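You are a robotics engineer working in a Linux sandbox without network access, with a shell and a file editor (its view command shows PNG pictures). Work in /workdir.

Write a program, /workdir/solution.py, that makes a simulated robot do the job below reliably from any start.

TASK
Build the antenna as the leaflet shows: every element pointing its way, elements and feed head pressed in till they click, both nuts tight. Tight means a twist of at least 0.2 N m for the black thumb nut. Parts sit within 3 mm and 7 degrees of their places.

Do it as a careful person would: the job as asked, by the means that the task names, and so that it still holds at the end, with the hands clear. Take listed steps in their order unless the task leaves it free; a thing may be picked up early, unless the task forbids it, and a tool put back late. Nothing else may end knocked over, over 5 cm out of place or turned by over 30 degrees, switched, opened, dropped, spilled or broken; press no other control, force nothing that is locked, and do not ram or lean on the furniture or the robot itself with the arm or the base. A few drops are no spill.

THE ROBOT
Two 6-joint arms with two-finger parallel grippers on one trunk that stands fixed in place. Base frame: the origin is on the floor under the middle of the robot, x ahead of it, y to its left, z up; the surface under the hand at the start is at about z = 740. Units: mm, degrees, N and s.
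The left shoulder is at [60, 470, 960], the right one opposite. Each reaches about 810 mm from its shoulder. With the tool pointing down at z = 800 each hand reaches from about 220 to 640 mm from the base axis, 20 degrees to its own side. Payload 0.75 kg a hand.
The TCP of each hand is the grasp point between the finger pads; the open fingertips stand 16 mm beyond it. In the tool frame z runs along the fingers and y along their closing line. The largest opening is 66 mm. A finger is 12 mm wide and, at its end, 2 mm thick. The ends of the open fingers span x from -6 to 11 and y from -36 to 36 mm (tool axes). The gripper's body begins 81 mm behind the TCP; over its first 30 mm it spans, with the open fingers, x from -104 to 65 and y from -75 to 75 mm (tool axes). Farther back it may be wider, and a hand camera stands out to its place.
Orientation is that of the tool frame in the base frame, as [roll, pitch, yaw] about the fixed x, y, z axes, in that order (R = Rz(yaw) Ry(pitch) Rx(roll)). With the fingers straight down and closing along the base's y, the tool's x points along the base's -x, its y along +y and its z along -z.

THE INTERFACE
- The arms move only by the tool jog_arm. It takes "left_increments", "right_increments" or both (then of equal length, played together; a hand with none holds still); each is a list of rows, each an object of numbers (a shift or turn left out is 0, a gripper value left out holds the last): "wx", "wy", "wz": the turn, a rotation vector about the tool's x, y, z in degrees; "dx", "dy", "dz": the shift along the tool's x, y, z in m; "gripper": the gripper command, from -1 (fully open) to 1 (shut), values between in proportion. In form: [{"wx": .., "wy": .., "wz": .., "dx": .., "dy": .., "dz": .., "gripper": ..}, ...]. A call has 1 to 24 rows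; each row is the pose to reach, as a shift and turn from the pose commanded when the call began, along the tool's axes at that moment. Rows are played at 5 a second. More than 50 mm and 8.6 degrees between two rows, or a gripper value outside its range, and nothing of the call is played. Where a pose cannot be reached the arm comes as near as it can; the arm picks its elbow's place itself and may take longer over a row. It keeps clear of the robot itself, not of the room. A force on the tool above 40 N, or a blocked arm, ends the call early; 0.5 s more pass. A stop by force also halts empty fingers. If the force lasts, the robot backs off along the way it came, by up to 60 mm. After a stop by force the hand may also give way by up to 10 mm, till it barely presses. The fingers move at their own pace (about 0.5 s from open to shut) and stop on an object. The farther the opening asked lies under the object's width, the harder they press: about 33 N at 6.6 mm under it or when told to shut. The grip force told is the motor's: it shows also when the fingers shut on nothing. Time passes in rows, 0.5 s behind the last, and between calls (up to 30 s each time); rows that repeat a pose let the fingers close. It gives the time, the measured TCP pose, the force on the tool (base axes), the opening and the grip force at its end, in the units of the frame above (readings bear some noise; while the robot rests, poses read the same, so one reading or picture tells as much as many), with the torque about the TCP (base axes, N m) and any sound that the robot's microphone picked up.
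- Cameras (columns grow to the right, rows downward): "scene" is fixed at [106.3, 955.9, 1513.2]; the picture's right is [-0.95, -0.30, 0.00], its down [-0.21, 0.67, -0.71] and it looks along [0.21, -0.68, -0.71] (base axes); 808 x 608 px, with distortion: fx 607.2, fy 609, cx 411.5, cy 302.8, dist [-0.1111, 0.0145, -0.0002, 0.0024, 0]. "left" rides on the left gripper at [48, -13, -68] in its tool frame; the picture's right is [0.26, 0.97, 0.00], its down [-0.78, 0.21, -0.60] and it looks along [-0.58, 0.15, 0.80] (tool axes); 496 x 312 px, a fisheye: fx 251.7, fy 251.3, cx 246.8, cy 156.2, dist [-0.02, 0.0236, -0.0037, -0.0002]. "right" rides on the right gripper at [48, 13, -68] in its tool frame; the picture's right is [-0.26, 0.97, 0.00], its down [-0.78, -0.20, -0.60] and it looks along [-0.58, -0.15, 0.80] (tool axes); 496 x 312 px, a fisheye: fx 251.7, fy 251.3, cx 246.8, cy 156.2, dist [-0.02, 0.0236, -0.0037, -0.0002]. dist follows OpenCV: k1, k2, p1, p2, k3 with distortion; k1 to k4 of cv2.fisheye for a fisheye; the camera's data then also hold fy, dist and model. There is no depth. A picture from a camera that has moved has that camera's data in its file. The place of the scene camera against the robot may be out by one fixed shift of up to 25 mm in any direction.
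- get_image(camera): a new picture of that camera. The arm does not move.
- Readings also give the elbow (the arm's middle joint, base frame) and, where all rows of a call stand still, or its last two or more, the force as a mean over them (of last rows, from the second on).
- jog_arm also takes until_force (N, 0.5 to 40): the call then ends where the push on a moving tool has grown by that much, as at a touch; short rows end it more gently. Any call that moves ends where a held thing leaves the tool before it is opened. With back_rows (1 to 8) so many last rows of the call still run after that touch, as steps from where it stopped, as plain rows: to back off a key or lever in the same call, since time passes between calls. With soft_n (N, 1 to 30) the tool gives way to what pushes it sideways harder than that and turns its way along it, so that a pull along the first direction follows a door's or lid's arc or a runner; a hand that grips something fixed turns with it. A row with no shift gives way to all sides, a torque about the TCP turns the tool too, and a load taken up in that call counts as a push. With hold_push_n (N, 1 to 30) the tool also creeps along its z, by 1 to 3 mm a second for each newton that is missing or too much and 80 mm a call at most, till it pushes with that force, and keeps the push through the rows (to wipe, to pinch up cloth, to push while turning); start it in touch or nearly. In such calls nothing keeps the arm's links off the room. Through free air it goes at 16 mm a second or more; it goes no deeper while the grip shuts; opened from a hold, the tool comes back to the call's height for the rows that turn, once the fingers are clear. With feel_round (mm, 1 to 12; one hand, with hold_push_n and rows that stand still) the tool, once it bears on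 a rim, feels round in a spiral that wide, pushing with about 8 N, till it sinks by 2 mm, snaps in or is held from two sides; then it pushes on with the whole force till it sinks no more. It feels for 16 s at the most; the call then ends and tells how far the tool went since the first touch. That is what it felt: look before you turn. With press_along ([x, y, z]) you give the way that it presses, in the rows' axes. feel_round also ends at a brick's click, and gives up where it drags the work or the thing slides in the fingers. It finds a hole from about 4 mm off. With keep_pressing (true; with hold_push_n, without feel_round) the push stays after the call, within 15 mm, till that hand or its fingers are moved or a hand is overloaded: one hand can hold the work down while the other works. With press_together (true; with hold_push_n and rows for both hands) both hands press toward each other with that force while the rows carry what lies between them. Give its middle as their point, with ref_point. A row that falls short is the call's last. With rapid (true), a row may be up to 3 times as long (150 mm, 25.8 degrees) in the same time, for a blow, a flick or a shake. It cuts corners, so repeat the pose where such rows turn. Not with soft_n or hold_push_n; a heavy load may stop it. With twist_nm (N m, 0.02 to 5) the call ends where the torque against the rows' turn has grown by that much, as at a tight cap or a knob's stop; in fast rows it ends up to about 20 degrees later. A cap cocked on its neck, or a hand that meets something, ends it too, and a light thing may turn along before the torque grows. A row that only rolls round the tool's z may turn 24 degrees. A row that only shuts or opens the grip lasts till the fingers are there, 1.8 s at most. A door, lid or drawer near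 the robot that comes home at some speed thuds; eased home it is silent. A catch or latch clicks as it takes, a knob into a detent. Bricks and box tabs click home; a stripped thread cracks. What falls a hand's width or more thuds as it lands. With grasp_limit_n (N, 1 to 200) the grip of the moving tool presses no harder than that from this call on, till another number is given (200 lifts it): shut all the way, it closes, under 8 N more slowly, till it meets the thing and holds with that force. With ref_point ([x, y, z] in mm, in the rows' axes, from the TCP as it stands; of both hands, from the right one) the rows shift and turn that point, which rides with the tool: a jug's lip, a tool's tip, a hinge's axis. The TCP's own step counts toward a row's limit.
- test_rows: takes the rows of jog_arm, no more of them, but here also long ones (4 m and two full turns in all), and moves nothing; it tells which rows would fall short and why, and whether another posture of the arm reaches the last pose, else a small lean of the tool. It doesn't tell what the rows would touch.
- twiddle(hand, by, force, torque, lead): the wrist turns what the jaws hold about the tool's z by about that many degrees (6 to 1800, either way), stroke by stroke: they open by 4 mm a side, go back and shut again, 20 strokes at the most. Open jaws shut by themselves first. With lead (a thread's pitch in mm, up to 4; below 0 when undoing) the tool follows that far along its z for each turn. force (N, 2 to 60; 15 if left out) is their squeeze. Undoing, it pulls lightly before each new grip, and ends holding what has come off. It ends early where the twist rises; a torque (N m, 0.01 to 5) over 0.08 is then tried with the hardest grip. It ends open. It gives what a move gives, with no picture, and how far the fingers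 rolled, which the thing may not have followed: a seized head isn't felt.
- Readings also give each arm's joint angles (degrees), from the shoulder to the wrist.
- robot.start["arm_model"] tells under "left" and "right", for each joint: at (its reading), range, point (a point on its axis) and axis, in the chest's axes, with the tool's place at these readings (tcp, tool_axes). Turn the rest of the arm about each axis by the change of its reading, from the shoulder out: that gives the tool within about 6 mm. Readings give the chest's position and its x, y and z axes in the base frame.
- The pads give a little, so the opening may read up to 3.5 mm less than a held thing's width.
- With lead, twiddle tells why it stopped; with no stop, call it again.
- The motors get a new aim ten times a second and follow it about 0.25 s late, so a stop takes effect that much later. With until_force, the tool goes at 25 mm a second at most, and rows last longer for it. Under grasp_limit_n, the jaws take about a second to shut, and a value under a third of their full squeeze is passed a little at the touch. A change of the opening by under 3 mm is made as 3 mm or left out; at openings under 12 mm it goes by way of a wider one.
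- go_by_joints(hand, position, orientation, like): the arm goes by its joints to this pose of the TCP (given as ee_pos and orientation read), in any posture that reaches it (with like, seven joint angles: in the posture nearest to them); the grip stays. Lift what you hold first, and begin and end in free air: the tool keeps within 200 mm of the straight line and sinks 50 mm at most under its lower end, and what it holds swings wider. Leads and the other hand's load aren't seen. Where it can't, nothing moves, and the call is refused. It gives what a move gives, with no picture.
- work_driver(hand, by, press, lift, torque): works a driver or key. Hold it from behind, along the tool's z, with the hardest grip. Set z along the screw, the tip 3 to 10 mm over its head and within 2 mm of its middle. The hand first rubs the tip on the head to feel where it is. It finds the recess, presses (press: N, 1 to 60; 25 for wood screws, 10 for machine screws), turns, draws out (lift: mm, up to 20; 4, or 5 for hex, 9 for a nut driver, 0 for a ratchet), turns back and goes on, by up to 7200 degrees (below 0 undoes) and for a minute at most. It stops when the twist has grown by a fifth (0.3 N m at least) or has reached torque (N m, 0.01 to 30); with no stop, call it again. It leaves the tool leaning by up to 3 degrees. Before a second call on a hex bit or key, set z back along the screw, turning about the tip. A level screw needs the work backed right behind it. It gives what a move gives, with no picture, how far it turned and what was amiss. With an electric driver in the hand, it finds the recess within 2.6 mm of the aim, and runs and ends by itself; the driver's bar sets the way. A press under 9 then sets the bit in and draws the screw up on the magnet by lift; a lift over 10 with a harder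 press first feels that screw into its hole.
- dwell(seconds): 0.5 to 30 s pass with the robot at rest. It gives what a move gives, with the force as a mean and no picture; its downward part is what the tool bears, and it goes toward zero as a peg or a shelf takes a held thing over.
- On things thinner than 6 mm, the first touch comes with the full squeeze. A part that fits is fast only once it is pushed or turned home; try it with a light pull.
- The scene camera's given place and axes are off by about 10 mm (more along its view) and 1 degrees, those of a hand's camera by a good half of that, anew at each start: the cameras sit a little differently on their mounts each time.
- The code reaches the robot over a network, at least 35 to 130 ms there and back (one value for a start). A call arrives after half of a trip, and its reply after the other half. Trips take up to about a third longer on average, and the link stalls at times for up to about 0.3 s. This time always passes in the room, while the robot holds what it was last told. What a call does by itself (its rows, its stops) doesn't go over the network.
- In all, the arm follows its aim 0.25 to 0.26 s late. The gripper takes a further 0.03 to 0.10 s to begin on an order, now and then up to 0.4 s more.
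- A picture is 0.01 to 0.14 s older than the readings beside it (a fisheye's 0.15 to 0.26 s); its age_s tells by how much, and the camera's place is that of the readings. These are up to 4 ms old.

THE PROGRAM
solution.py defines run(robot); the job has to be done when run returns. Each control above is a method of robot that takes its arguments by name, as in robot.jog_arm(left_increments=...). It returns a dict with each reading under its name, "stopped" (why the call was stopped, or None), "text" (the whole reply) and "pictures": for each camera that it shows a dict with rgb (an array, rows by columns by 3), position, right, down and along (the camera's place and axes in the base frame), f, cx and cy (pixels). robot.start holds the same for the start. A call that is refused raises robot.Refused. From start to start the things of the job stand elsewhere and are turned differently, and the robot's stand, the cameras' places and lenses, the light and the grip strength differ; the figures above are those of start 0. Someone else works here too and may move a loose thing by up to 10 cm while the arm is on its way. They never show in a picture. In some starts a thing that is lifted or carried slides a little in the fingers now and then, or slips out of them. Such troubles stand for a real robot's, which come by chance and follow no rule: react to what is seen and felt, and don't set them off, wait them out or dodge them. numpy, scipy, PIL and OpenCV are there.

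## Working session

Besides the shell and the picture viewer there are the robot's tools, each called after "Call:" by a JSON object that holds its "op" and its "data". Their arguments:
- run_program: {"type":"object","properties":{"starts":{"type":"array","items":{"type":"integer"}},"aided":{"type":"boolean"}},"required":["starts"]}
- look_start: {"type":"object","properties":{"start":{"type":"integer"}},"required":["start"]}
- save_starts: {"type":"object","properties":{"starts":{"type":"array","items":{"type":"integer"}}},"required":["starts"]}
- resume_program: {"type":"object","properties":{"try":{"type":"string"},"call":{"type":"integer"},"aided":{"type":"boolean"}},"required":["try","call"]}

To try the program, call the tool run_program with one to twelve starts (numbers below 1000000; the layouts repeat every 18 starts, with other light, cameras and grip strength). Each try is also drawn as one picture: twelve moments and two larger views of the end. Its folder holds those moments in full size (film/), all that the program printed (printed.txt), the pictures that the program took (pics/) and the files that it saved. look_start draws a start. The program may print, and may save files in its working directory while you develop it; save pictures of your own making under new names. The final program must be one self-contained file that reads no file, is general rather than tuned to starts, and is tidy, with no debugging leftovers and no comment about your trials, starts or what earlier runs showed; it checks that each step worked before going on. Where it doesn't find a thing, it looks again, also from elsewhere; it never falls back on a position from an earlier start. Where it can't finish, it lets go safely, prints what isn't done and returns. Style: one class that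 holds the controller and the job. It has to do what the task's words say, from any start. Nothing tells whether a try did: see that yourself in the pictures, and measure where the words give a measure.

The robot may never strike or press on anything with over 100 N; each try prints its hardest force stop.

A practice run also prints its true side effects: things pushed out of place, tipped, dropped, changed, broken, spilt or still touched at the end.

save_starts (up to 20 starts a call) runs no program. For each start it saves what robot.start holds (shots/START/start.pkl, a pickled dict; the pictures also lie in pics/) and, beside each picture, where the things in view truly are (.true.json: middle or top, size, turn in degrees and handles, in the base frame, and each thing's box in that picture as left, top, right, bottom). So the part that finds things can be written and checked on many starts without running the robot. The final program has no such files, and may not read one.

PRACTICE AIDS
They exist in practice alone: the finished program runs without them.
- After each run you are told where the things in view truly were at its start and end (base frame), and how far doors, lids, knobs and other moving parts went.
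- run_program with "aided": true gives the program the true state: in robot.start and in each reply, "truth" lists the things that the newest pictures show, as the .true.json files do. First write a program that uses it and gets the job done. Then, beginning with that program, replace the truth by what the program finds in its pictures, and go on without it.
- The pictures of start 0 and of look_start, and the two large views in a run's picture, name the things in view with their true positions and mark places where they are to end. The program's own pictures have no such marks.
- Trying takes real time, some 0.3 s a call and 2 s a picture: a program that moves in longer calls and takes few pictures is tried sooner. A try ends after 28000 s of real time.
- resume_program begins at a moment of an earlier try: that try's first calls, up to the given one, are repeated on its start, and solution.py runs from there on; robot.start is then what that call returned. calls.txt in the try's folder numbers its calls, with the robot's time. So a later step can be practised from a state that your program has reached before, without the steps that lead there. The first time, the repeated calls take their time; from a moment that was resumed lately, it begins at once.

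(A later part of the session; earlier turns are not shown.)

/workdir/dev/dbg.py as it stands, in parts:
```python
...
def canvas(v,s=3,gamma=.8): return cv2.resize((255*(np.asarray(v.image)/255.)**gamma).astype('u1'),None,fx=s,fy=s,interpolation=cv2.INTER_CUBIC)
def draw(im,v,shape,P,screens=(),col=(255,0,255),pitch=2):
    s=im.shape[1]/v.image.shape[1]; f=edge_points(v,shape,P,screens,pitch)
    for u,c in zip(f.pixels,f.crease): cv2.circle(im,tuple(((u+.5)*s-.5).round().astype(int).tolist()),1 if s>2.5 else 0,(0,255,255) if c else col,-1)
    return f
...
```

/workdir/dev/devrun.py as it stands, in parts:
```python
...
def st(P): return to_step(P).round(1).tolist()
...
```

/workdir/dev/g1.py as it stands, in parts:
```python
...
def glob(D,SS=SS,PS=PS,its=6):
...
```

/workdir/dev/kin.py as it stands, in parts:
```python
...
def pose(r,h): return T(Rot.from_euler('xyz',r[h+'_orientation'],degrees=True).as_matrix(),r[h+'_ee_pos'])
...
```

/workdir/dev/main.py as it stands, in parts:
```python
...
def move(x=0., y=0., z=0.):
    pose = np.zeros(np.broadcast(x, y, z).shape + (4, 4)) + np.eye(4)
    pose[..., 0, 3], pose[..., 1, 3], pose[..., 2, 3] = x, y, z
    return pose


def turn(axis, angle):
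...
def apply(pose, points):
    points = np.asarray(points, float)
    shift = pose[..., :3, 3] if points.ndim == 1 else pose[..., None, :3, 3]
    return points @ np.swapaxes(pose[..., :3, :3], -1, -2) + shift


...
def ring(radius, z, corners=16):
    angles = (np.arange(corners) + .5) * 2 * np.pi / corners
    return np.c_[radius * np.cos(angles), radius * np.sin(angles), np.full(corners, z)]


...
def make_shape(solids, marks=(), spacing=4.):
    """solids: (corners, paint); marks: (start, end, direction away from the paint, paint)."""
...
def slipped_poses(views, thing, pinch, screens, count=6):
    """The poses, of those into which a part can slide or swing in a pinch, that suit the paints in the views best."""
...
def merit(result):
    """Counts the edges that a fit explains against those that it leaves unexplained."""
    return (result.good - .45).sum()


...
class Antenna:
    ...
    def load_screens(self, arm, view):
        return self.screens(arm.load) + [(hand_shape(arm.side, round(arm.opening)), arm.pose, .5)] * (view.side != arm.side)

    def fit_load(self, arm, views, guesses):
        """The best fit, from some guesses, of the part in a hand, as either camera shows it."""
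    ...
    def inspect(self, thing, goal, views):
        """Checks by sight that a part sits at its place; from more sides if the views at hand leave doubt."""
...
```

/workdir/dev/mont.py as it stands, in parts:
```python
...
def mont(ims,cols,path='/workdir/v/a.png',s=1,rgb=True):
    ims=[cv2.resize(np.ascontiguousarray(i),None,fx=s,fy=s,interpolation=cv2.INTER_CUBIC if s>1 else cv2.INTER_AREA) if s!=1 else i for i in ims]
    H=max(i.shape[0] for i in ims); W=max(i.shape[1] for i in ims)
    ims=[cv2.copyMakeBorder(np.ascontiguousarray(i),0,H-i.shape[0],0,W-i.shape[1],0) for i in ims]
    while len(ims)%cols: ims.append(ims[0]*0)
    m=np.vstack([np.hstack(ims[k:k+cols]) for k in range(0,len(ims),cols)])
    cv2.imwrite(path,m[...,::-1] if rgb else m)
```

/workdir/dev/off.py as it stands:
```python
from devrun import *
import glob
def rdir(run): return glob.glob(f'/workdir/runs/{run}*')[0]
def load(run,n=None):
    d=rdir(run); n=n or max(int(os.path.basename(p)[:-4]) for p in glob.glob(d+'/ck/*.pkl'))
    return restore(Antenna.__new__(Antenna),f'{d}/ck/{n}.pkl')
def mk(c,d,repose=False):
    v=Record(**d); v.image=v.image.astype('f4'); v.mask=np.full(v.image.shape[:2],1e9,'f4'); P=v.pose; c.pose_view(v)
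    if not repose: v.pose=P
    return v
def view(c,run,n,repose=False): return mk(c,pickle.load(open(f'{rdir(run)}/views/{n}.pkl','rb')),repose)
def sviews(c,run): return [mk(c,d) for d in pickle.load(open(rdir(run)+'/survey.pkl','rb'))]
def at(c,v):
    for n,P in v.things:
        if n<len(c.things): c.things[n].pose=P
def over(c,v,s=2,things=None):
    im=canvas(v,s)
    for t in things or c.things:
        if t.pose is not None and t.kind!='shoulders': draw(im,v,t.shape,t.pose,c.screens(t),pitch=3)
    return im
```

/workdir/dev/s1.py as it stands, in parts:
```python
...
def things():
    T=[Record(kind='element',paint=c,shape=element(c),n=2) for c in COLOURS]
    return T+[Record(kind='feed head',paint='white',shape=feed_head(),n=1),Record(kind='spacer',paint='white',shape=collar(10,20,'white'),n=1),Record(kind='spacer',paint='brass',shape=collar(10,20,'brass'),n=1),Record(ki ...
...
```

View /workdir/v/a.png

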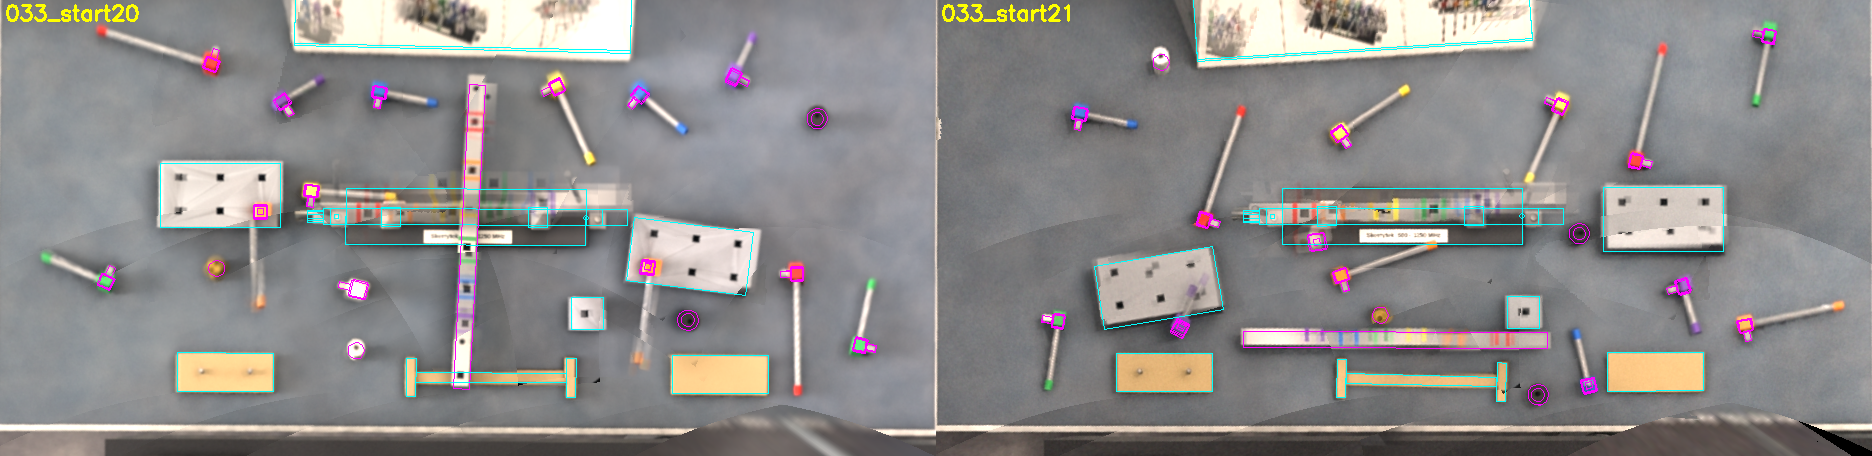

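```bash
cd /workdir/dev; export OMP_NUM_THREADS=1 OPENBLAS_NUM_THREADS=1; cat > plat.py <<'E'
from off import *
run='033_start20'; c=load(run,min(int(os.path.basename(p)[:-4]) for p in glob.glob(rdir(run)+'/ck/*.pkl')))
print(c.boom.pose[:3,3])
import inspect; print(inspect.signature(project), inspect.signature(canvas), inspect.signature(mont))
V=[view(c,run,n,True) for n in range(1,45)]
ims=[]
for v in V:
    p=apply(inv(v.pose),np.array([150,200,750.]))
    a=np.degrees(np.arccos(p[2]/norm(p)))
    if a<42 : print(v.n,round(a),v.pose[:3,3].round(),end='; ')
E
python3 plat.py; sed -n 1,45p ../src/d_see.py
```

```text
[451.87 361.59 810.  ]
(view, points) (v, s=3, gamma=0.8) (ims, cols, path='/workdir/v/a.png', s=1, rgb=True)
6 24 [588. 359. 998.]; 33 27 [434. 363. 924.]; 
# ---------------------------------------------------------------- pictures: fitting shapes to their edges

def project(view, points):
    """Pixels of points given in the frame of a fisheye camera."""
    radius = np.hypot(points[..., 0], points[..., 1]) + 1e-9
    angle = np.minimum(np.arctan2(radius, points[..., 2]), 1.5)
    scale = angle * np.polyval([*view.dist[::-1], 1], angle ** 2) / radius
    return points[..., :2] * scale[..., None] * view.focal + view.centre


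def rays(view, pixels):
    flat = (np.asarray(pixels, float) - view.centre) / view.focal
    radius = norm(flat, axis=-1, keepdims=True) + 1e-9
    angle = radius
    for _ in range(5):
        angle = radius / np.polyval([*view.dist[::-1], 1], angle ** 2)
    return np.concatenate([flat / radius * np.sin(angle), np.cos(angle)], -1)


def sample(image, pixels):
    grid = pixels.reshape(len(pixels), -1, 2).astype(np.float32)
    values = cv2.remap(image, grid, None, cv2.INTER_LINEAR, borderMode=cv2.BORDER_REPLICATE)
    return values.reshape(pixels.shape[:-1] + image.shape[2:])


def in_sight(view, points, screens=()):
    """Which points (camera frame) lie in the picture, clear of the fingers and of screens: (shape, pose, margin)."""
    pixels = project(view, points)
    size = np.array(view.mask.shape[::-1])
    seen = ((pixels > 3) & (pixels < size - 4)).all(1)
    column, row = np.clip(pixels.round().astype(int), 0, size - 1).T
    seen &= view.mask[row, column] > norm(points, axis=1)
    for shape, pose, margin in screens:
        local = inv(pose) @ view.pose
        ends, eye = apply(local, points), local[:3, 3]
        course = unit(ends - eye)
        near = seen & (norm(np.cross(course, shape.middle - eye), axis=1) < shape.radius + margin)
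        if near.any():
            seen[near] = entry(shape, eye, (ends - .4 * course)[near], margin) > 1
    return seen


def edge_points(view, shape, pose, screens=(), pitch=3.):
    """Points on the visible edges of a shape, with their pixels and the edges' normals in the picture."""
```

View /workdir/runs/033_start20/film/11_1815s.png

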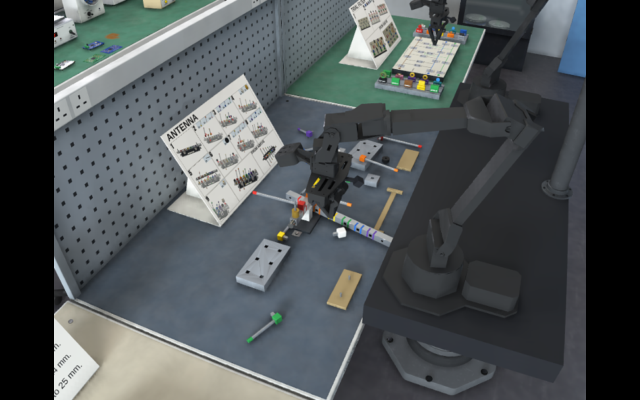

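```bash
cd /workdir/dev; export OMP_NUM_THREADS=1 OPENBLAS_NUM_THREADS=1; cat > plat.py <<'E'
from off import *
import json
run='033_start20'; c=load(run,min(int(os.path.basename(p)[:-4]) for p in glob.glob(rdir(run)+'/ck/*.pkl')))
X,Z0,Z1,Y=map(float,sys.argv[1:5])
slab=make_shape([(box((-250,X),(-Y,Y),(Z0,Z1)),'black')])
ims=[]
for n in (6,33):
    v=view(c,run,n,True); im=canvas(v,1.6,.45); draw(im,v,slab,np.eye(4),[],pitch=12); ims.append(im)
d=json.load(open(rdir(run)+'/pics/000_scene.json')); im=cv2.imread(rdir(run)+'/pics/000_scene.png')[...,::-1]
im=(255*(im/255)**.5).astype('u1').copy()
R=np.array([d['right'],d['down'],d['along']]); K=np.array([[d['f'],0,d['cx']],[0,d['fy'],d['cy']],[0,0,1]])
pts=np.vstack([np.linspace(a,b,40) for a,b in [((X,Y,Z1),(X,-Y,Z1)),((X,Y,Z0),(X,Y,Z1)),((X,Y,Z1),(-100,Y,Z1)),((X,Y,Z0),(-100,Y,Z0))]]+[ring(100,Z1,30)+[60,470,0]])
px=cv2.projectPoints((pts-d['position'])@R.T,np.zeros(3),np.zeros(3),K,np.array(d['dist']))[0].reshape(-1,2)
for p in px: cv2.circle(im,tuple(p.round().astype(int).tolist()),1,(255,0,0),-1)
ims.append(cv2.resize(im[108:,14:],ims[0].shape[1::-1]))
mont(ims,2)
E
python3 plat.py 170 780 830 600
```

```text
(no output)
```

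View /workdir/v/a.png

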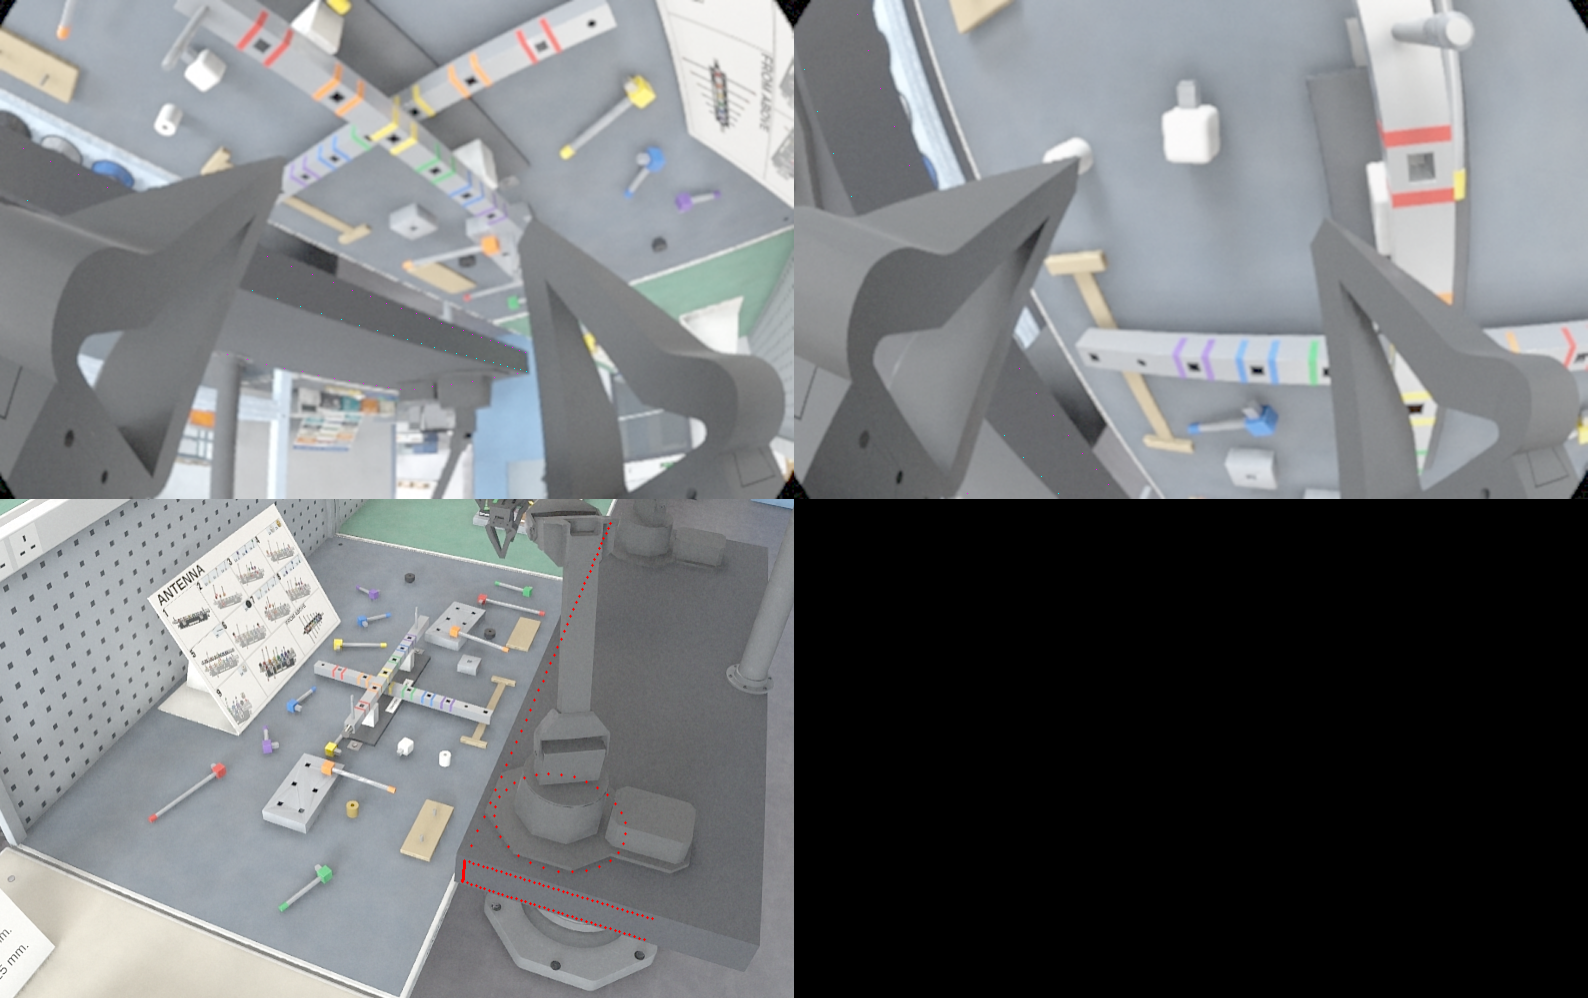

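```bash
cd /workdir/dev; export OMP_NUM_THREADS=1 OPENBLAS_NUM_THREADS=1; cat sv.py; python3 sv.py 033_start21 139 145 146 147 148 149
```

```text
from off import *
def shown(items,cols=3,s=1.2):
    ims=[]; C={}
    for run,n in items:
        c=C.setdefault(run,None) or load(run); C[run]=c
        v=view(c,run,n); at(c,v); im=over(c,v,s); cv2.putText(im,f'{run[-2:]}:{n}',(5,20),0,.7,(255,255,0),2); ims.append(im)
    mont(ims,min(cols,len(ims)) if len(ims)!=4 else 2)
if __name__=='__main__':
    items=[]
    for a in sys.argv[1:]:
        if a.isdigit(): items.append((run,int(a)))
        else: run=a
    shown(items)
```

View /workdir/v/a.png

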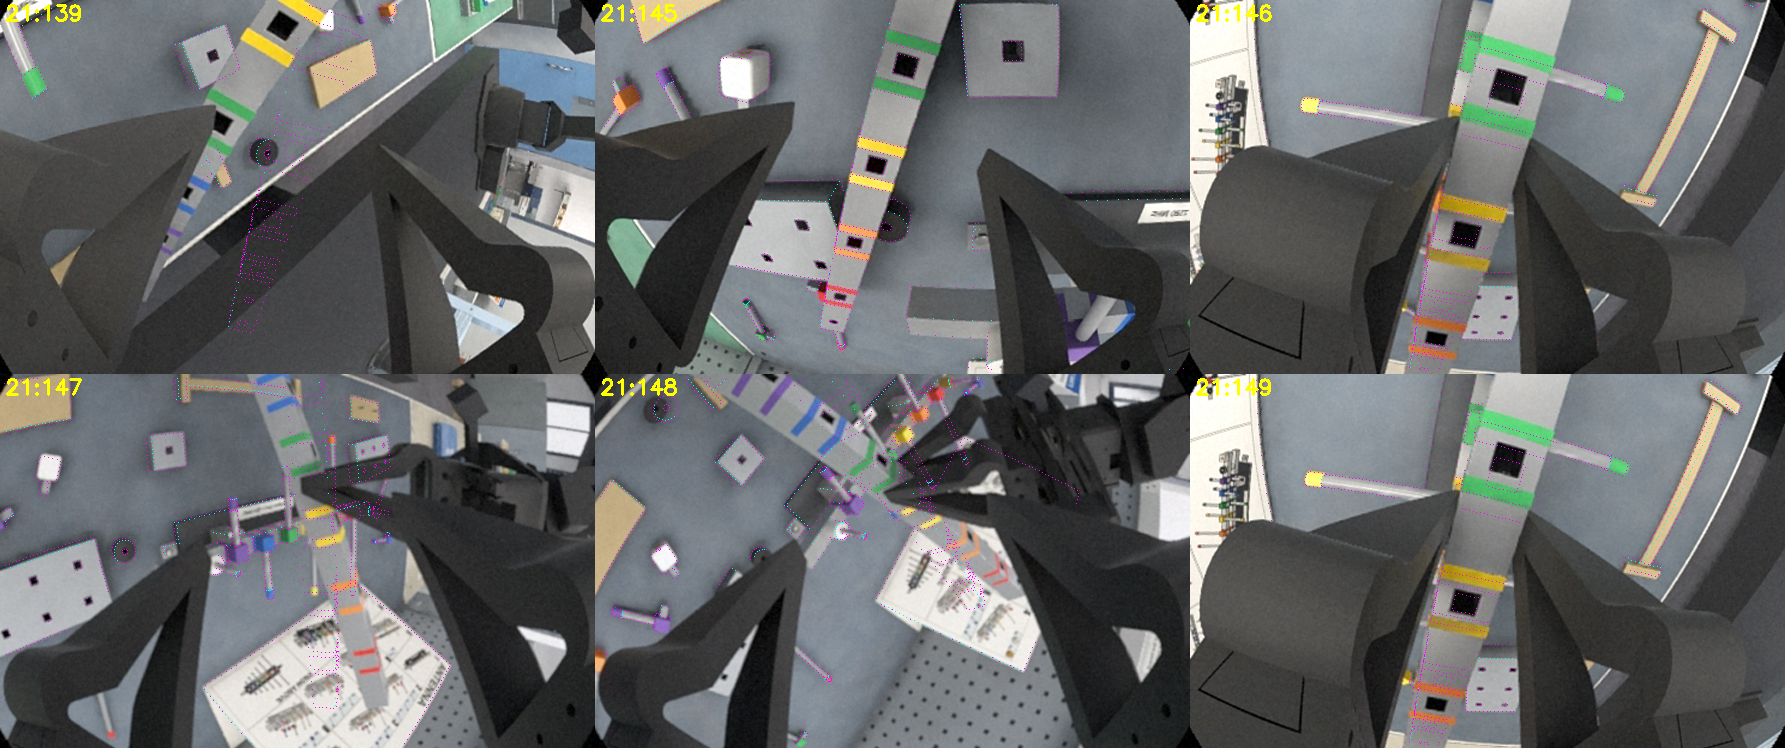

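```bash
cd /workdir; sed -n 45,145p src/d_see.py; cat src/f_find.py
```

```text
    """Points on the visible edges of a shape, with their pixels and the edges' normals in the picture."""
    local = inv(view.pose) @ pose
    eye, edges = inv(local)[:3, 3], shape.edges
    front = [np.einsum('ij,ij->i', edges[:, k:k + 3], eye - edges[:, :3]) > 0 for k in (6, 9)]
    crease = front[0] & front[1] & (edges[:, 18] > 0)
    shown = (front[0] != front[1]) | crease | (edges[:, 19] < 0)
    edges, crease = edges[shown], crease[shown]
    length = norm(project(view, apply(local, edges[:, :3])) - project(view, apply(local, edges[:, 3:6])), axis=1)
    counts = np.where(length > .8, np.clip(length / pitch, 1, 40), 0).astype(int)
    index = np.repeat(np.arange(len(edges)), counts)
    share = (np.arange(len(index)) - np.repeat(np.cumsum(counts) - counts, counts) + .5) / counts[index]
    points = edges[index, :3] + share[:, None] * (edges[index, 3:6] - edges[index, :3])
    seen = in_sight(view, apply(local, points), [(shape, pose, 0.), *screens])
    points, edges, crease = points[seen], edges[index[seen]], crease[index[seen]]
    ahead = apply(local, points)
    pixels = project(view, ahead)
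    slopes = np.stack([project(view, ahead + .01 * axis) - pixels for axis in np.eye(3)], -1) / .01
    along, away = (np.einsum('nij,nj->ni', slopes, way @ local[:3, :3].T)
                   for way in (edges[:, 3:6] - edges[:, :3], edges[:, 12:15]))
    normals = unit(along[:, ::-1] * [1, -1])
    normals *= np.where((normals * away).sum(1, keepdims=True) < 0, -1, 1)
    return Record(points=points, ahead=ahead, pixels=pixels, normals=normals, crease=crease,
                  paint=edges[:, 15:18] * ~crease[:, None], slope=np.einsum('ni,nij->nj', normals, slopes))


def response(paint, change):
    """How well a change of colour per pixel, going outward across an edge, suits the edge's paint."""
    return np.where(paint.any(-1), -(paint * change).sum(-1), .8 * norm(change, axis=-1))


def match_edges(view, found, reach):
    """Adds to edge points the offset (pixels) and the strength of the best edge within reach."""
    steps = np.arange(-reach - 1.5, reach + 1.6, .5)
    line = found.pixels[:, None] + steps[:, None] * found.normals[:, None]
    side = found.normals[:, None, ::-1] * [1, -1]
    profile = sum(sample(view.image, line + k * side) for k in (-1, 0, 1)) / 3 * view.gain
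    answer = response(found.paint[:, None], (profile[:, 4:] - profile[:, :-4]) / 2)
    steps, inner = steps[3:-3], answer[:, 1:-1]
    peaks = (inner >= answer[:, :-2]) & (inner > answer[:, 2:])
    best = (peaks * np.sqrt(np.maximum(inner, 0)) * np.exp(-(steps / (reach + .5)) ** 2)).argmax(1)
    rows = np.arange(len(best))
    before, peak, after = (answer[rows, best + k] for k in range(3))
    found.offset = steps[best] + np.clip(.25 * (after - before) / (2 * peak - before - after + 1e-9), -.25, .25)
    found.strength = np.clip(peak / .04 - .4, 0, 1) * peaks[rows, best]
    return found


def screens_before(views, points, screens):
    """Those screens that come near the lines of sight to the points."""
    points = points[::len(points) // 40 + 1]
    return [(shape, pose, margin) for shape, pose, margin in screens if any(
        entry(shape, apply(inv(pose), view.pose[:3, 3]), apply(inv(pose), points), 12.).min() < 1 for view in views)]


def fit(views, shape, guess, spread, screens=(), reaches=(5, 3, 2, 1.5), start=None, about=None):
    """The pose of a shape that suits the pictures best. spread: how far it may lie from guess along and about the axes
    of a frame (its own unless told). Gives the pose, what the pictures tell of it and the share of edge points that agree.
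    Blur makes painted and bare things look fatter or thinner than they are; that is fitted along with the pose."""
    pose, local = guess if start is None else start, np.eye(4) if about is None else inv(about) @ guess
    measure = np.eye(8)
    measure[:6, :6] = np.kron(np.eye(2), local[:3, :3])
    measure[:3, 3:6] = np.radians(np.cross(local[:3, 3], local[:3, :3].T).T)
    stiffness = measure.T / np.square([*spread, .4, .4]) @ measure
    for reach in reaches:
        matches = [(view, edge_points(view, shape, pose, screens)) for view in views]
        matches = [(view, match_edges(view, found, reach)) for view, found in matches if len(found.points)]
        if not matches:
            return Record(pose=pose, score=0., count=0, good=np.zeros(0), knowledge=np.zeros((6, 6)))
        slope = np.vstack([found.slope @ view.pose[:3, :3].T @ pose[:3, :3] for view, found in matches])
        points, offset, strength, crease, paint = (np.concatenate([getattr(found, name) for _, found in matches])
                                                   for name in ('points', 'offset', 'strength', 'crease', 'paint'))
        jacobian = np.c_[slope, np.radians(np.cross(points, slope)), paint.any(1), ~paint.any(1) & ~crease]
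        astray, step = np.r_[to_step(inv(guess) @ pose), 0, 0], np.zeros(8)
        for width in reach * np.array([1, .6, .4, .3, .3]):
            weight = strength * np.where(crease, .5, 1) / (1 + ((offset - jacobian @ step) / width) ** 2) ** 2 / reach
            step = np.linalg.solve(jacobian.T * weight @ jacobian + stiffness, jacobian.T @ (weight * offset) - stiffness @ astray)
        pose = pose @ to_pose(step[:6])
        good = strength * np.exp(-(offset - jacobian @ step) ** 2)
    return Record(pose=pose, good=good[~crease], count=(~crease).sum(), score=good[~crease].sum() / max((~crease).sum(), 1),
                  knowledge=(jacobian.T * good ** 2 @ jacobian)[:6, :6] / 4)


def slide(view, shape, pose, reach, screens=(), step=2):
    """Shifts the drawing of a shape over the picture. Gives the best score and the turn of the camera that it means."""
    found = edge_points(view, shape, pose, screens, 5.)
    if len(found.points) < 8:
        return 0., np.eye(4)
    keep = np.linspace(0, len(found.points) - 1, min(len(found.points), 160)).astype(int)
    ahead, normals, paint = found.ahead[keep], found.normals[keep], found.paint[keep]
    middle = unit(unit(ahead).mean(0))
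    across = unit(np.cross(middle, [0, 1, .01]))
    grid = np.arange(-reach, reach + .1, step) / view.focal[0]
    turns = Rotation.from_rotvec([a * across + b * np.cross(middle, across) for a in grid for b in grid]).as_matrix()
    pixels = project(view, ahead @ turns.transpose(0, 2, 1))
    soft = cv2.GaussianBlur(view.image, (0, 0), step / 2)
    change = (sample(soft, pixels + normals) - sample(soft, pixels - normals)) * view.gain / 2
    scores = (np.tanh(response(paint, change) / .06) * np.where(paint.any(1), 1, .5)).mean(1)
    best = np.eye(4)
    best[:3, :3] = turns[scores.argmax()]
    return scores.max(), best


# ---------------------------------------------------------------- pictures: finding things

BRIGHTNESS = {'metal': 1.15, 'white': 1.4, 'bright white': 2.1}
TINTS = dict(red=(-14, 13, .3), orange=(14, 41, .3), brass=(32, 60, .33), wood=(26, 54, .17), yellow=(47, 86, .22),
             green=(100, 170, .27), blue=(199, 235, .42), purple=(241, 293, .27))     # hues from and to, least saturation


def make_view(picture):
    """gain makes the bench top's colour (1, 1, 1); mask holds the depth from which each pixel is hidden."""
    image = picture['rgb'].astype(np.float32)
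    return Record(image=image, dist=np.array(picture['dist']), focal=np.array([picture['f'], picture['fy']]),
                  centre=np.array([picture['cx'], picture['cy']]), gain=1 / np.median(image[:70].reshape(-1, 3), 0),
                  mask=np.full(image.shape[:2], 1e9, np.float32))


def find_mount(view, width):
    """The camera's true seat in the grip frame, from a view of the open fingers posed at its nominal seat."""
    fingers, camera, tries = finger_outline(width), view.pose, []
    for depth in range(-18, 19, 6):
        point = camera[:3, 2] * depth
        swing = slide(view, fingers, move(*point), 60, step=3)[1]
        start = move(*apply(camera @ swing @ inv(camera), point))
        tries.append(fit([view], fingers, np.eye(4), [6, 6, 6, .3, .3, .3], start=start, reaches=(8, 5, 3, 2)))
    best = max(tries, key=lambda result: result.score)
    return inv(best.pose) @ camera, best.score


def finger_mask(view, mount, width):
    """The depth at which each line of sight of a hand's camera meets that hand's fingers."""
    height, breadth = view.mask.shape
    pixels = np.stack(np.meshgrid(np.arange(0, breadth, 2), np.arange(0, height, 2)), -1).reshape(-1, 2) + .5
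    fingers = make_shape([(finger_solid(side, width, depths), 'black') for side in (1, -1) for depths in ((0, 53), (53, 63, 80))],
                         spacing=50)
    depth = 1e3 * entry(fingers, mount[:3, 3], apply(mount, rays(view, pixels) * 1e3), .6)
    depth = cv2.erode(depth.reshape(height // 2, -1).astype(np.float32), np.ones((3, 3)))
    return cv2.resize(depth, (breadth, height), interpolation=cv2.INTER_NEAREST)


def painted(view, paint, colours):
    """Which of these colours of a view may be the given paint."""
    grey = (colours * view.gain * [.88, 1, 1.14]).astype(np.float32)
    hue, saturation, value = np.moveaxis(cv2.cvtColor(grey.reshape(-1, 1, 3), cv2.COLOR_RGB2HSV).reshape(grey.shape), -1, 0)
    if paint in BRIGHTNESS:
        return (saturation < .2) & (value > BRIGHTNESS[paint])
    if paint == 'black':
        return value < .68
    low, high, least = TINTS[paint]
    return ((hue - low) % 360 < high - low) & (saturation > least) & (value > .45)


def blobs(view, paint, screens=()):
    """The lines of sight to the patches of a paint that lie beside the screens, and the angles (radians) that they span."""
    area = (painted(view, paint, view.image) & (view.mask > 1e3)).astype(np.uint8)
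    rows, columns = np.nonzero(area)
    area[rows, columns] = in_sight(view, rays(view, np.c_[columns, rows]) * 900, screens)
    if paint not in HUES:
        area = cv2.morphologyEx(area, cv2.MORPH_OPEN, cv2.getStructuringElement(cv2.MORPH_ELLIPSE, (7, 7)))
    _, _, stats, middles = cv2.connectedComponentsWithStats(area)
    keep = stats[1:, 4] > 4
    return rays(view, middles[1:][keep]) @ view.pose[:3, :3].T, np.sqrt(stats[1:, 4][keep]) / view.focal[0]


def at_height(eye, courses, height):
    return eye + courses * (height - eye[..., 2:]) / np.minimum(courses[..., 2:], -1e-3)


def band_pose(views, height, wanted, screens=()):
    """The level pose of a boom that explains most patches of the bands' colours, and how many of its bands show."""
    points, colours = [np.zeros((0, 3))], []
    for view, (index, colour) in itertools.product(views, enumerate(COLOURS)):
        found = at_height(view.pose[:3, 3], blobs(view, colour, screens)[0], height - 3)
        found = found[abs(found[:, 0] - 450) < 350]
        points.append(found)
        colours += [index] * len(found)
    points, colours = np.vstack(points)[:, :2], np.array(colours, int)
    few = np.unique(np.c_[(points / 8).round(), colours], axis=0, return_index=True)[1]
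    first, second = (index.ravel() for index in np.meshgrid(few, few))
    course, best = points[first] - points[second], (0., np.eye(4))
    for a, b in itertools.combinations(range(len(BANDS)), 2):
        span = BANDS[a, 1] - BANDS[b, 1]
        pairs = (colours[first] == a // 2) & (colours[second] == b // 2) & (abs(norm(course, axis=1) - span) < 6)
        poses = (move(*points[first[pairs]].T, height) @ turn('z', np.degrees(np.arctan2(*(course[pairs] * [-1, 1]).T)))
                 @ move(*-BANDS[a]))
        poses = poses[wanted(poses)]
        if span > 80 and len(poses):
            bands = apply(poses, BANDS)[..., :2]
            scores = sum(np.exp(-(norm(bands[:, k, None] - points[colours == k // 2], axis=-1).min(1, initial=99) / 6) ** 2)
                         for k in range(len(BANDS)))
            best = max(best, (scores.max(), poses[scores.argmax()]), key=lambda pair: pair[0])
    return best[::-1]


def plan_view(views, area, height, screens):
    """The directions of the edges in a map of the bench at one height, with cells of 2 mm."""
    cells = np.stack(np.meshgrid(np.arange(*area[0], 2.), np.arange(*area[1], 2.), height, indexing='ij'), -1)[:, :, 0]
    total, weights = 0, 1e-30
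    for view in views:
        ahead = apply(inv(view.pose), cells.reshape(-1, 3))
        weight = in_sight(view, ahead, screens) * (100 * (view.pose[2, 3] - height) / (ahead ** 2).sum(1)) ** 6
        weight = weight.reshape(cells.shape[:2] + (1,))
        total = total + weight * view.gain * sample(view.image, project(view, ahead.reshape(cells.shape)))
        weights = weights + weight
    known = cv2.erode((weights > 1e-20).astype(np.uint8), np.ones((7, 7)))[..., None]
    return Record(cells=cells, slopes=np.gradient(cv2.GaussianBlur(total / weights, (0, 0), .8), axis=(0, 1)) * known)


def outline_poses(plan, shape, yaws, count):
    """The level poses at which the edges of a shape at its height zero suit a map best."""
    edges = shape.edges[(abs(shape.edges[:, [2, 5]]).max(1) < .1) & (shape.edges[:, 19] >= 0)]
    points = np.vstack([np.linspace(edge[[0, 1, 2, 12, 13, 14]], edge[[3, 4, 5, 12, 13, 14]],
                                    2 + int(norm(edge[:3] - edge[3:6]) / 2)) for edge in edges])
    slopes = [slope @ -edges[0, 15:18] for slope in plan.slopes]
    slopes = (slopes / (np.hypot(*slopes) + .04)).astype(np.float32)
    size, scores = int(shape.radius / 2) + 2, []
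    for yaw in yaws:
        cells = tuple((apply(turn('z', yaw), points[:, :3])[:, :2] / 2).round().astype(int).T + size)
        kernels = np.zeros((2, 2 * size + 1, 2 * size + 1), np.float32)
        for kernel, normals in zip(kernels, unit(apply(turn('z', yaw), points[:, 3:])[:, :2]).T):
            np.add.at(kernel, cells, normals / len(points))
        scores.append(sum(cv2.filter2D(slope, -1, kernel, borderType=cv2.BORDER_CONSTANT)
                          for slope, kernel in zip(slopes, kernels)))
    turns, scores, poses = np.argmax(scores, 0), np.max(scores, 0), []
    for _ in range(count):
        cell = np.unravel_index(scores.argmax(), scores.shape)
        poses.append(move(*plan.cells[cell]) @ turn('z', yaws[turns[cell]]))
        scores[norm(plan.cells - plan.cells[cell], axis=-1) < 20] = -1
    return poses


def meeting_points(views, paint, screens, wanted, highest):
    """Where lines of sight to patches of a paint meet; with a single view, where they reach the bench."""
    found = [(view.pose[:3, 3], course, span, index) for index, view in enumerate(views)
             for course, span in zip(*blobs(view, paint, screens))]
    if not found:
        return []
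    eyes, courses, spans, owners = map(np.array, zip(*found))
    heights = TABLE + np.r_[9, 6:highest:3]
    points = np.stack([at_height(eyes, courses, height) for height in heights], 1)
    size = spans[:, None] * norm(points - eyes[:, None], axis=-1)
    ray, level = np.nonzero((size > 13) & (size < 42) & wanted(points))
    points, used = points[ray, level], np.unique(ray)
    if not len(used):
        return []
    agree = np.exp(-(norm(np.cross(points[:, None] - eyes[used], courses[used]), axis=-1) / 5) ** 2)
    result = []
    while len(result) < 12:
        support = sum(agree[:, owners[used] == owner].max(1) for owner in set(owners[used]))
        best = (support * np.where(level == 0, 1, .85)).argmax()
        if support[best] < min(1.4, .9 * len(views)):
            break
        result.append(points[best])
        taken = agree[best] > .1
        agree[:, taken] = 0
        agree[np.isin(ray, used[taken])] = 0
    return result


def nearest_views(views, point, screens, count):
    seeing = [view for view in views if in_sight(view, apply(inv(view.pose), [point]), screens)[0]]
    return sorted(seeing, key=lambda view: norm(view.pose[:3, 3] - point))[:count]


def paint_share(views, points, paint, screens):
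    """For each point, the share of the views seeing it that show the paint there."""
    hits, seen = .1, .25
    for view in views:
        ahead = apply(inv(view.pose), points.reshape(-1, 3))
        visible = in_sight(view, ahead, screens)
        hits = hits + (visible & painted(view, paint, sample(view.image, project(view, ahead))))
        seen = seen + visible
    return (hits / seen).reshape(points.shape[:-1])


def rod_poses(views, thing, hub, screens):
    """Poses of an element with its hub at a point: for the likeliest ways of its rod, each way that its peg may point."""
    end, slopes = thing.shape.corners[:, 0].max(), np.r_[-60:-12:4, -12:33:3, 33:70:4]
    poses = (move(*hub) @ turn('z', np.arange(0, 360, 2.))[:, None] @ turn('y', slopes)).reshape(-1, 4, 4)
    poses = poses[apply(poses, [end, 0, 0])[:, 2] > TABLE - 2]
    left, rod, right = (paint_share(views, apply(poses, np.linspace([18, y, 0], [end - 17, y, 0], 4)), 'metal', screens).mean(1)
                        for y in (11, 0, -11))
    cap = paint_share(views, apply(poses, [end - 6, 0, 0]), thing.paint, screens)
    scores, best = rod - (left + right) / 4 + cap - .3 * abs(poses[:, 2, 0]), []
    least = scores.max() - .4
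    while len(best) < 4 and scores.max() > least:
        best.append(scores.argmax())
        scores[angle_between(poses[:, :3, 0], poses[best[-1], :3, 0]) < 15] = -1
    return (poses[best, None] @ turn('x', np.arange(0, 360, 45.))).reshape(-1, 4, 4)


def slipped_poses(views, thing, pinch, screens, count=6):
    """The poses, of those into which a part can slide or swing in a pinch, that suit the paints in the views best."""
    angle, x, z = (axis.ravel() for axis in np.meshgrid(range(-90, 91, 5), range(-21, 22, 3), range(-9, 10, 3)))
    poses = pinch @ turn('y', angle) @ move(x, 0, z) @ inv(pinch) @ thing.pose
    scores = -abs(angle) / 400 - np.hypot(x, z) / 150 - 9 * (distance(thing.shape, apply(inv(poses), pinch[:3, 3])) > 2)
    for points, paint in thing.shape.patches:
        scores += paint_share(views, apply(poses, points), paint, screens).mean(1) * (.5 if paint == 'metal' else 1)
    best = []
    for _ in range(count):
        best.append(scores.argmax())
        scores[(abs(angle - angle[best[-1]]) < 8) & (np.hypot(x - x[best[-1]], z - z[best[-1]]) < 5)] = -9
    return poses[best]


def merit(result):
    """Counts the edges that a fit explains against those that it leaves unexplained."""
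    return (result.good - .45).sum()


def clearly_best(expected, other):
    return other if merit(other) > merit(expected) + 2 + .05 * expected.count else expected


def best_fit(views, shape, guesses, spread, screens, reach=4):
    """The best fit from any of the guesses that keeps above the bench."""
    screens = screens_before(views, apply(guesses, shape.cloud).reshape(-1, 3), screens)
    tries = [fit(views, shape, guess, spread, screens, (reach, reach / 2)) for guess in guesses if headroom(shape, guess) > -9]
    tries = [fit(views, shape, result.pose, spread, screens, (3, 2, 1.5)) for result in sorted(tries, key=merit)[-4:]]
    return max((result for result in tries if result.count > 8 and headroom(shape, result.pose) > -6), key=merit,
               default=Record(pose=guesses[0], score=0., count=0, good=np.zeros(0)))


def find_part(views, thing, point, screens):
    """The best fit of a small part around a point."""
    views = nearest_views(views, point, screens, 4)
    if views and thing.kind == 'element':
        guesses = rod_poses(views, thing, point, screens)
    else:
        two_ways = thing.kind != 'spacer'
        upright = turn('z', np.arange(0, 90 if thing.kind == 'feed head' else 1, 18.))
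        lying = turn('z', np.arange(0, 360 if two_ways else 180, 20.)) @ turn('x', 90)
        guesses = move(*point) @ np.concatenate([upright, lying] + [upright @ turn('x', 180)] * two_ways)
    return best_fit(views, thing.shape, guesses, [5, 5, 5, 8, 8, 8], screens)
```

```bash
cd /workdir; cat src/b_shape.py | sed -n 1,90p; cd dev; export OMP_NUM_THREADS=1 OPENBLAS_NUM_THREADS=1; cat > exb.py <<'E'
from off import *
run='033_start21'; c=load(run); t=c.things[16]
for ns,side in (((147,148),0),((140,141),1),((162,163),0),((166,167),1),((173,174),0)):
    V=[view(c,run,n) for n in ns]; at(c,V[1]); arm=c.arms[side]; arm.load=t; arm.pose,arm.opening=V[1].arms[side]
    pinch=arm.pose@move(z=-4)
    P=slipped_poses(V,t,pinch,c.load_screens(arm,V[0]))
    print(ns,[st(inv(pinch)@p@inv(t.pose)@pinch)[::2] for p in P])
    R=[(c.fit_load(arm,V,(pinch@turn('y',a)@inv(pinch)@t.pose)[None]),a) for a in range(-40,41,4)]
    print([(a,round(r.score,2)) for r,a in R if r.score>.3]); b=max(R,key=lambda r:merit(r[0]))[0]; print(st(inv(pinch)@b.pose@inv(t.pose)@pinch),b.score)
E
python3 exb.py
```

```text
# ---------------------------------------------------------------- shapes: convex solids and marks painted on them

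COLOURS = ('red', 'orange', 'yellow', 'green', 'blue', 'purple')
HUES = dict(red=0, orange=27, brass=42, wood=38, yellow=53, green=135, blue=217, purple=268)


def contrast(paint):
    """The direction in RGB in which a paint stands out from its surroundings; zero for plain metal."""
    if paint in HUES:
        rgb = np.clip(abs((HUES[paint] / 60 + np.array([0, 4, 2])) % 6 - 3) - 1, 0, 1)
        return unit(rgb - rgb.mean())
    return np.full(3, {'white': 1, 'black': -1, 'metal': 0}[paint] / 3 ** .5)


def box(x, y, z):
    return np.array(list(itertools.product(x, y, z)), float)


def bevelled(halves, bevel):
    return np.vstack([box(*np.outer(halves - bevel * (1 - axis), (-1, 1))) for axis in np.eye(3)])


def ring(radius, z, corners=16):
    angles = (np.arange(corners) + .5) * 2 * np.pi / corners
    return np.c_[radius * np.cos(angles), radius * np.sin(angles), np.full(corners, z)]


def barrel(radius, z, corners=16):
    return np.vstack([ring(radius, height, corners) for height in z])


def square(half, z):
    return ring(half * 2 ** .5, z, 4)


def outline(corners, paint):
    """The marks that bound a flat, painted polygon."""
    return [(a, b, (a + b) / 2 - corners.mean(0), paint) for a, b in zip(corners, np.roll(corners, -1, 0))]


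def make_shape(solids, marks=(), spacing=4.):
    """solids: (corners, paint); marks: (start, end, direction away from the paint, paint)."""
    planes, edges, cloud, corners = [], [], [], []
    for index, (points, paint) in enumerate(solids):
        hull = ConvexHull(points)
        faces, face_of = np.unique(hull.equations.round(4) + 0., axis=0, return_inverse=True)
        face_of = face_of.ravel()
        planes.append(faces)
        corners.append(points[hull.vertices])
        for i, triangle in enumerate(hull.simplices):
            for k, j in enumerate(hull.neighbors[i]):
                if face_of[i] < face_of[j]:
                    a, b = points[np.delete(triangle, k)]
                    first, second = faces[face_of[i], :3], faces[face_of[j], :3]
                    edges.append(np.r_[a, b, first, second, first + second, contrast(paint), first @ second < .7, index])
            a, b, c = min((np.roll(points[triangle], k, 0) for k in range(3)), key=lambda t: norm(t[1] - t[2]))
            for share in np.linspace(0, 1, 2 + int(max(norm(b - a), norm(c - a)) / spacing)):
                cloud.append(a + share * np.linspace(b - a, c - a, 2 + int(share * norm(b - c) / spacing)))
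    for a, b, away, paint in marks:
        edges.append(np.r_[a, b, np.zeros(6), away, contrast(paint), 0, -1])
    padded = np.tile([0, 0, 0, -1e3], (len(planes), max(map(len, planes), default=1), 1))
    for slot, faces in zip(padded, planes):
        slot[:len(faces)] = faces
    edges = np.array(edges)
    cloud = np.vstack(cloud or [edges[:, :3]])
    cloud = cloud[np.unique((cloud / (.8 * spacing)).round(), axis=0, return_index=True)[1]]
    bounds = np.array([(points.min(0), points.max(0)) for points in corners])
    corners = np.vstack(corners or [cloud])
    middle = (corners.min(0) + corners.max(0)) / 2
    patches = [(points.mean(0) + .7 * (points[::len(points) // 12 * 2 + 1] - points.mean(0)), paint) for points, paint in solids]
    return Record(patches=patches, planes=padded, edges=edges, cloud=cloud, corners=corners, bounds=bounds, middle=middle,
                  radius=norm(corners - middle, axis=1).max())


def distance(shape, points):
    """A lower bound of the distance of points (in the shape's frame) from the shape."""
    return (shape.planes[..., :3] @ points.T + shape.planes[..., 3:]).max(1).min(0)


def entry(shape, eye, points, margin=0.):
    """After what share of their way the lines from eye to points (in the shape's frame) enter the shape; inf if never."""
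    height = shape.planes[..., :3] @ eye[:, None] + shape.planes[..., 3:] - margin
    rate = shape.planes[..., :3] @ (points - eye).T
    rate[abs(rate) < 1e-9] = 1e-9
    crossing = -height / rate
    enter = np.maximum(np.where(rate < 0, crossing, 0).max(1), 0)
    leave = np.minimum(np.where(rate > 0, crossing, 1).min(1), 1)
    return np.where(enter < leave, enter, np.inf).min(0, initial=np.inf)

(147, 148) [[0.0, 0.0, 0.0], [0.0, -0.0, 10.0], [-6.0, 0.0, 0.0], [0.0, -6.0, 0.0], [0.0, 6.0, 0.0], [6.0, 0.0, 0.0]]
[(-24, np.float64(0.32)), (-20, np.float64(0.49)), (-16, np.float64(0.81)), (-12, np.float64(0.8)), (-8, np.float64(0.39))]
[-0.6, -0.3, 3.0, -2.0, -15.3, 0.3] 0.8059475706869687
(140, 141) [[0.0, 0.0, -15.0], [0.0, 0.0, 0.0], [-4.3, -9.9, -10.0], [6.2, 2.5, 5.0], [0.4, -4.2, -50.0], [6.0, 9.0, 0.0]]
[(-24, np.float64(0.73)), (-20, np.float64(0.84)), (-16, np.float64(0.84))]
[-0.6, 0.4, 1.2, 0.3, -19.0, -0.1] 0.8449010831667587
(162, 163) [[-0.0, -0.0, 0.0], [0.0, -0.0, 10.0], [0.0, 0.0, -15.0], [-6.0, 0.0, 0.0], [0.0, 6.0, 0.0], [6.0, -0.0, 0.0]]
[(-16, np.float64(0.32)), (-12, np.float64(0.48)), (-8, np.float64(0.74)), (-4, np.float64(0.56))]
[0.6, -0.1, 3.5, -1.0, -9.0, 0.2] 0.7357857237080343
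(166, 167) [[-12.0, -6.0, -0.0], [-3.0, -3.0, -0.0], [-21.0, -9.0, -0.0], [-18.0, -3.0, -0.0], [8.7, -3.8, 5.0], [-0.8, -9.0, 5.0]]
[(-4, np.float64(0.42)), (0, np.float64(0.71)), (4, np.float64(0.71))]
[-0.2, -0.3, 0.1, 2.0, -0.1, -0.0] 0.711469933721838
(173, 174) [[2.5, 6.2, -5.0], [0.0, -0.0, 10.0], [-2.7, -3.3, -5.0], [-6.0, 3.0, -0.0], [-15.0, -3.0, -0.0], [6.0, 0.5, -5.0]]
[(-4, np.float64(0.4)), (0, np.float64(0.4))]
[-6.1, 0.5, -2.1, 1.4, -1.4, -0.1] 0.4030739661035215
```

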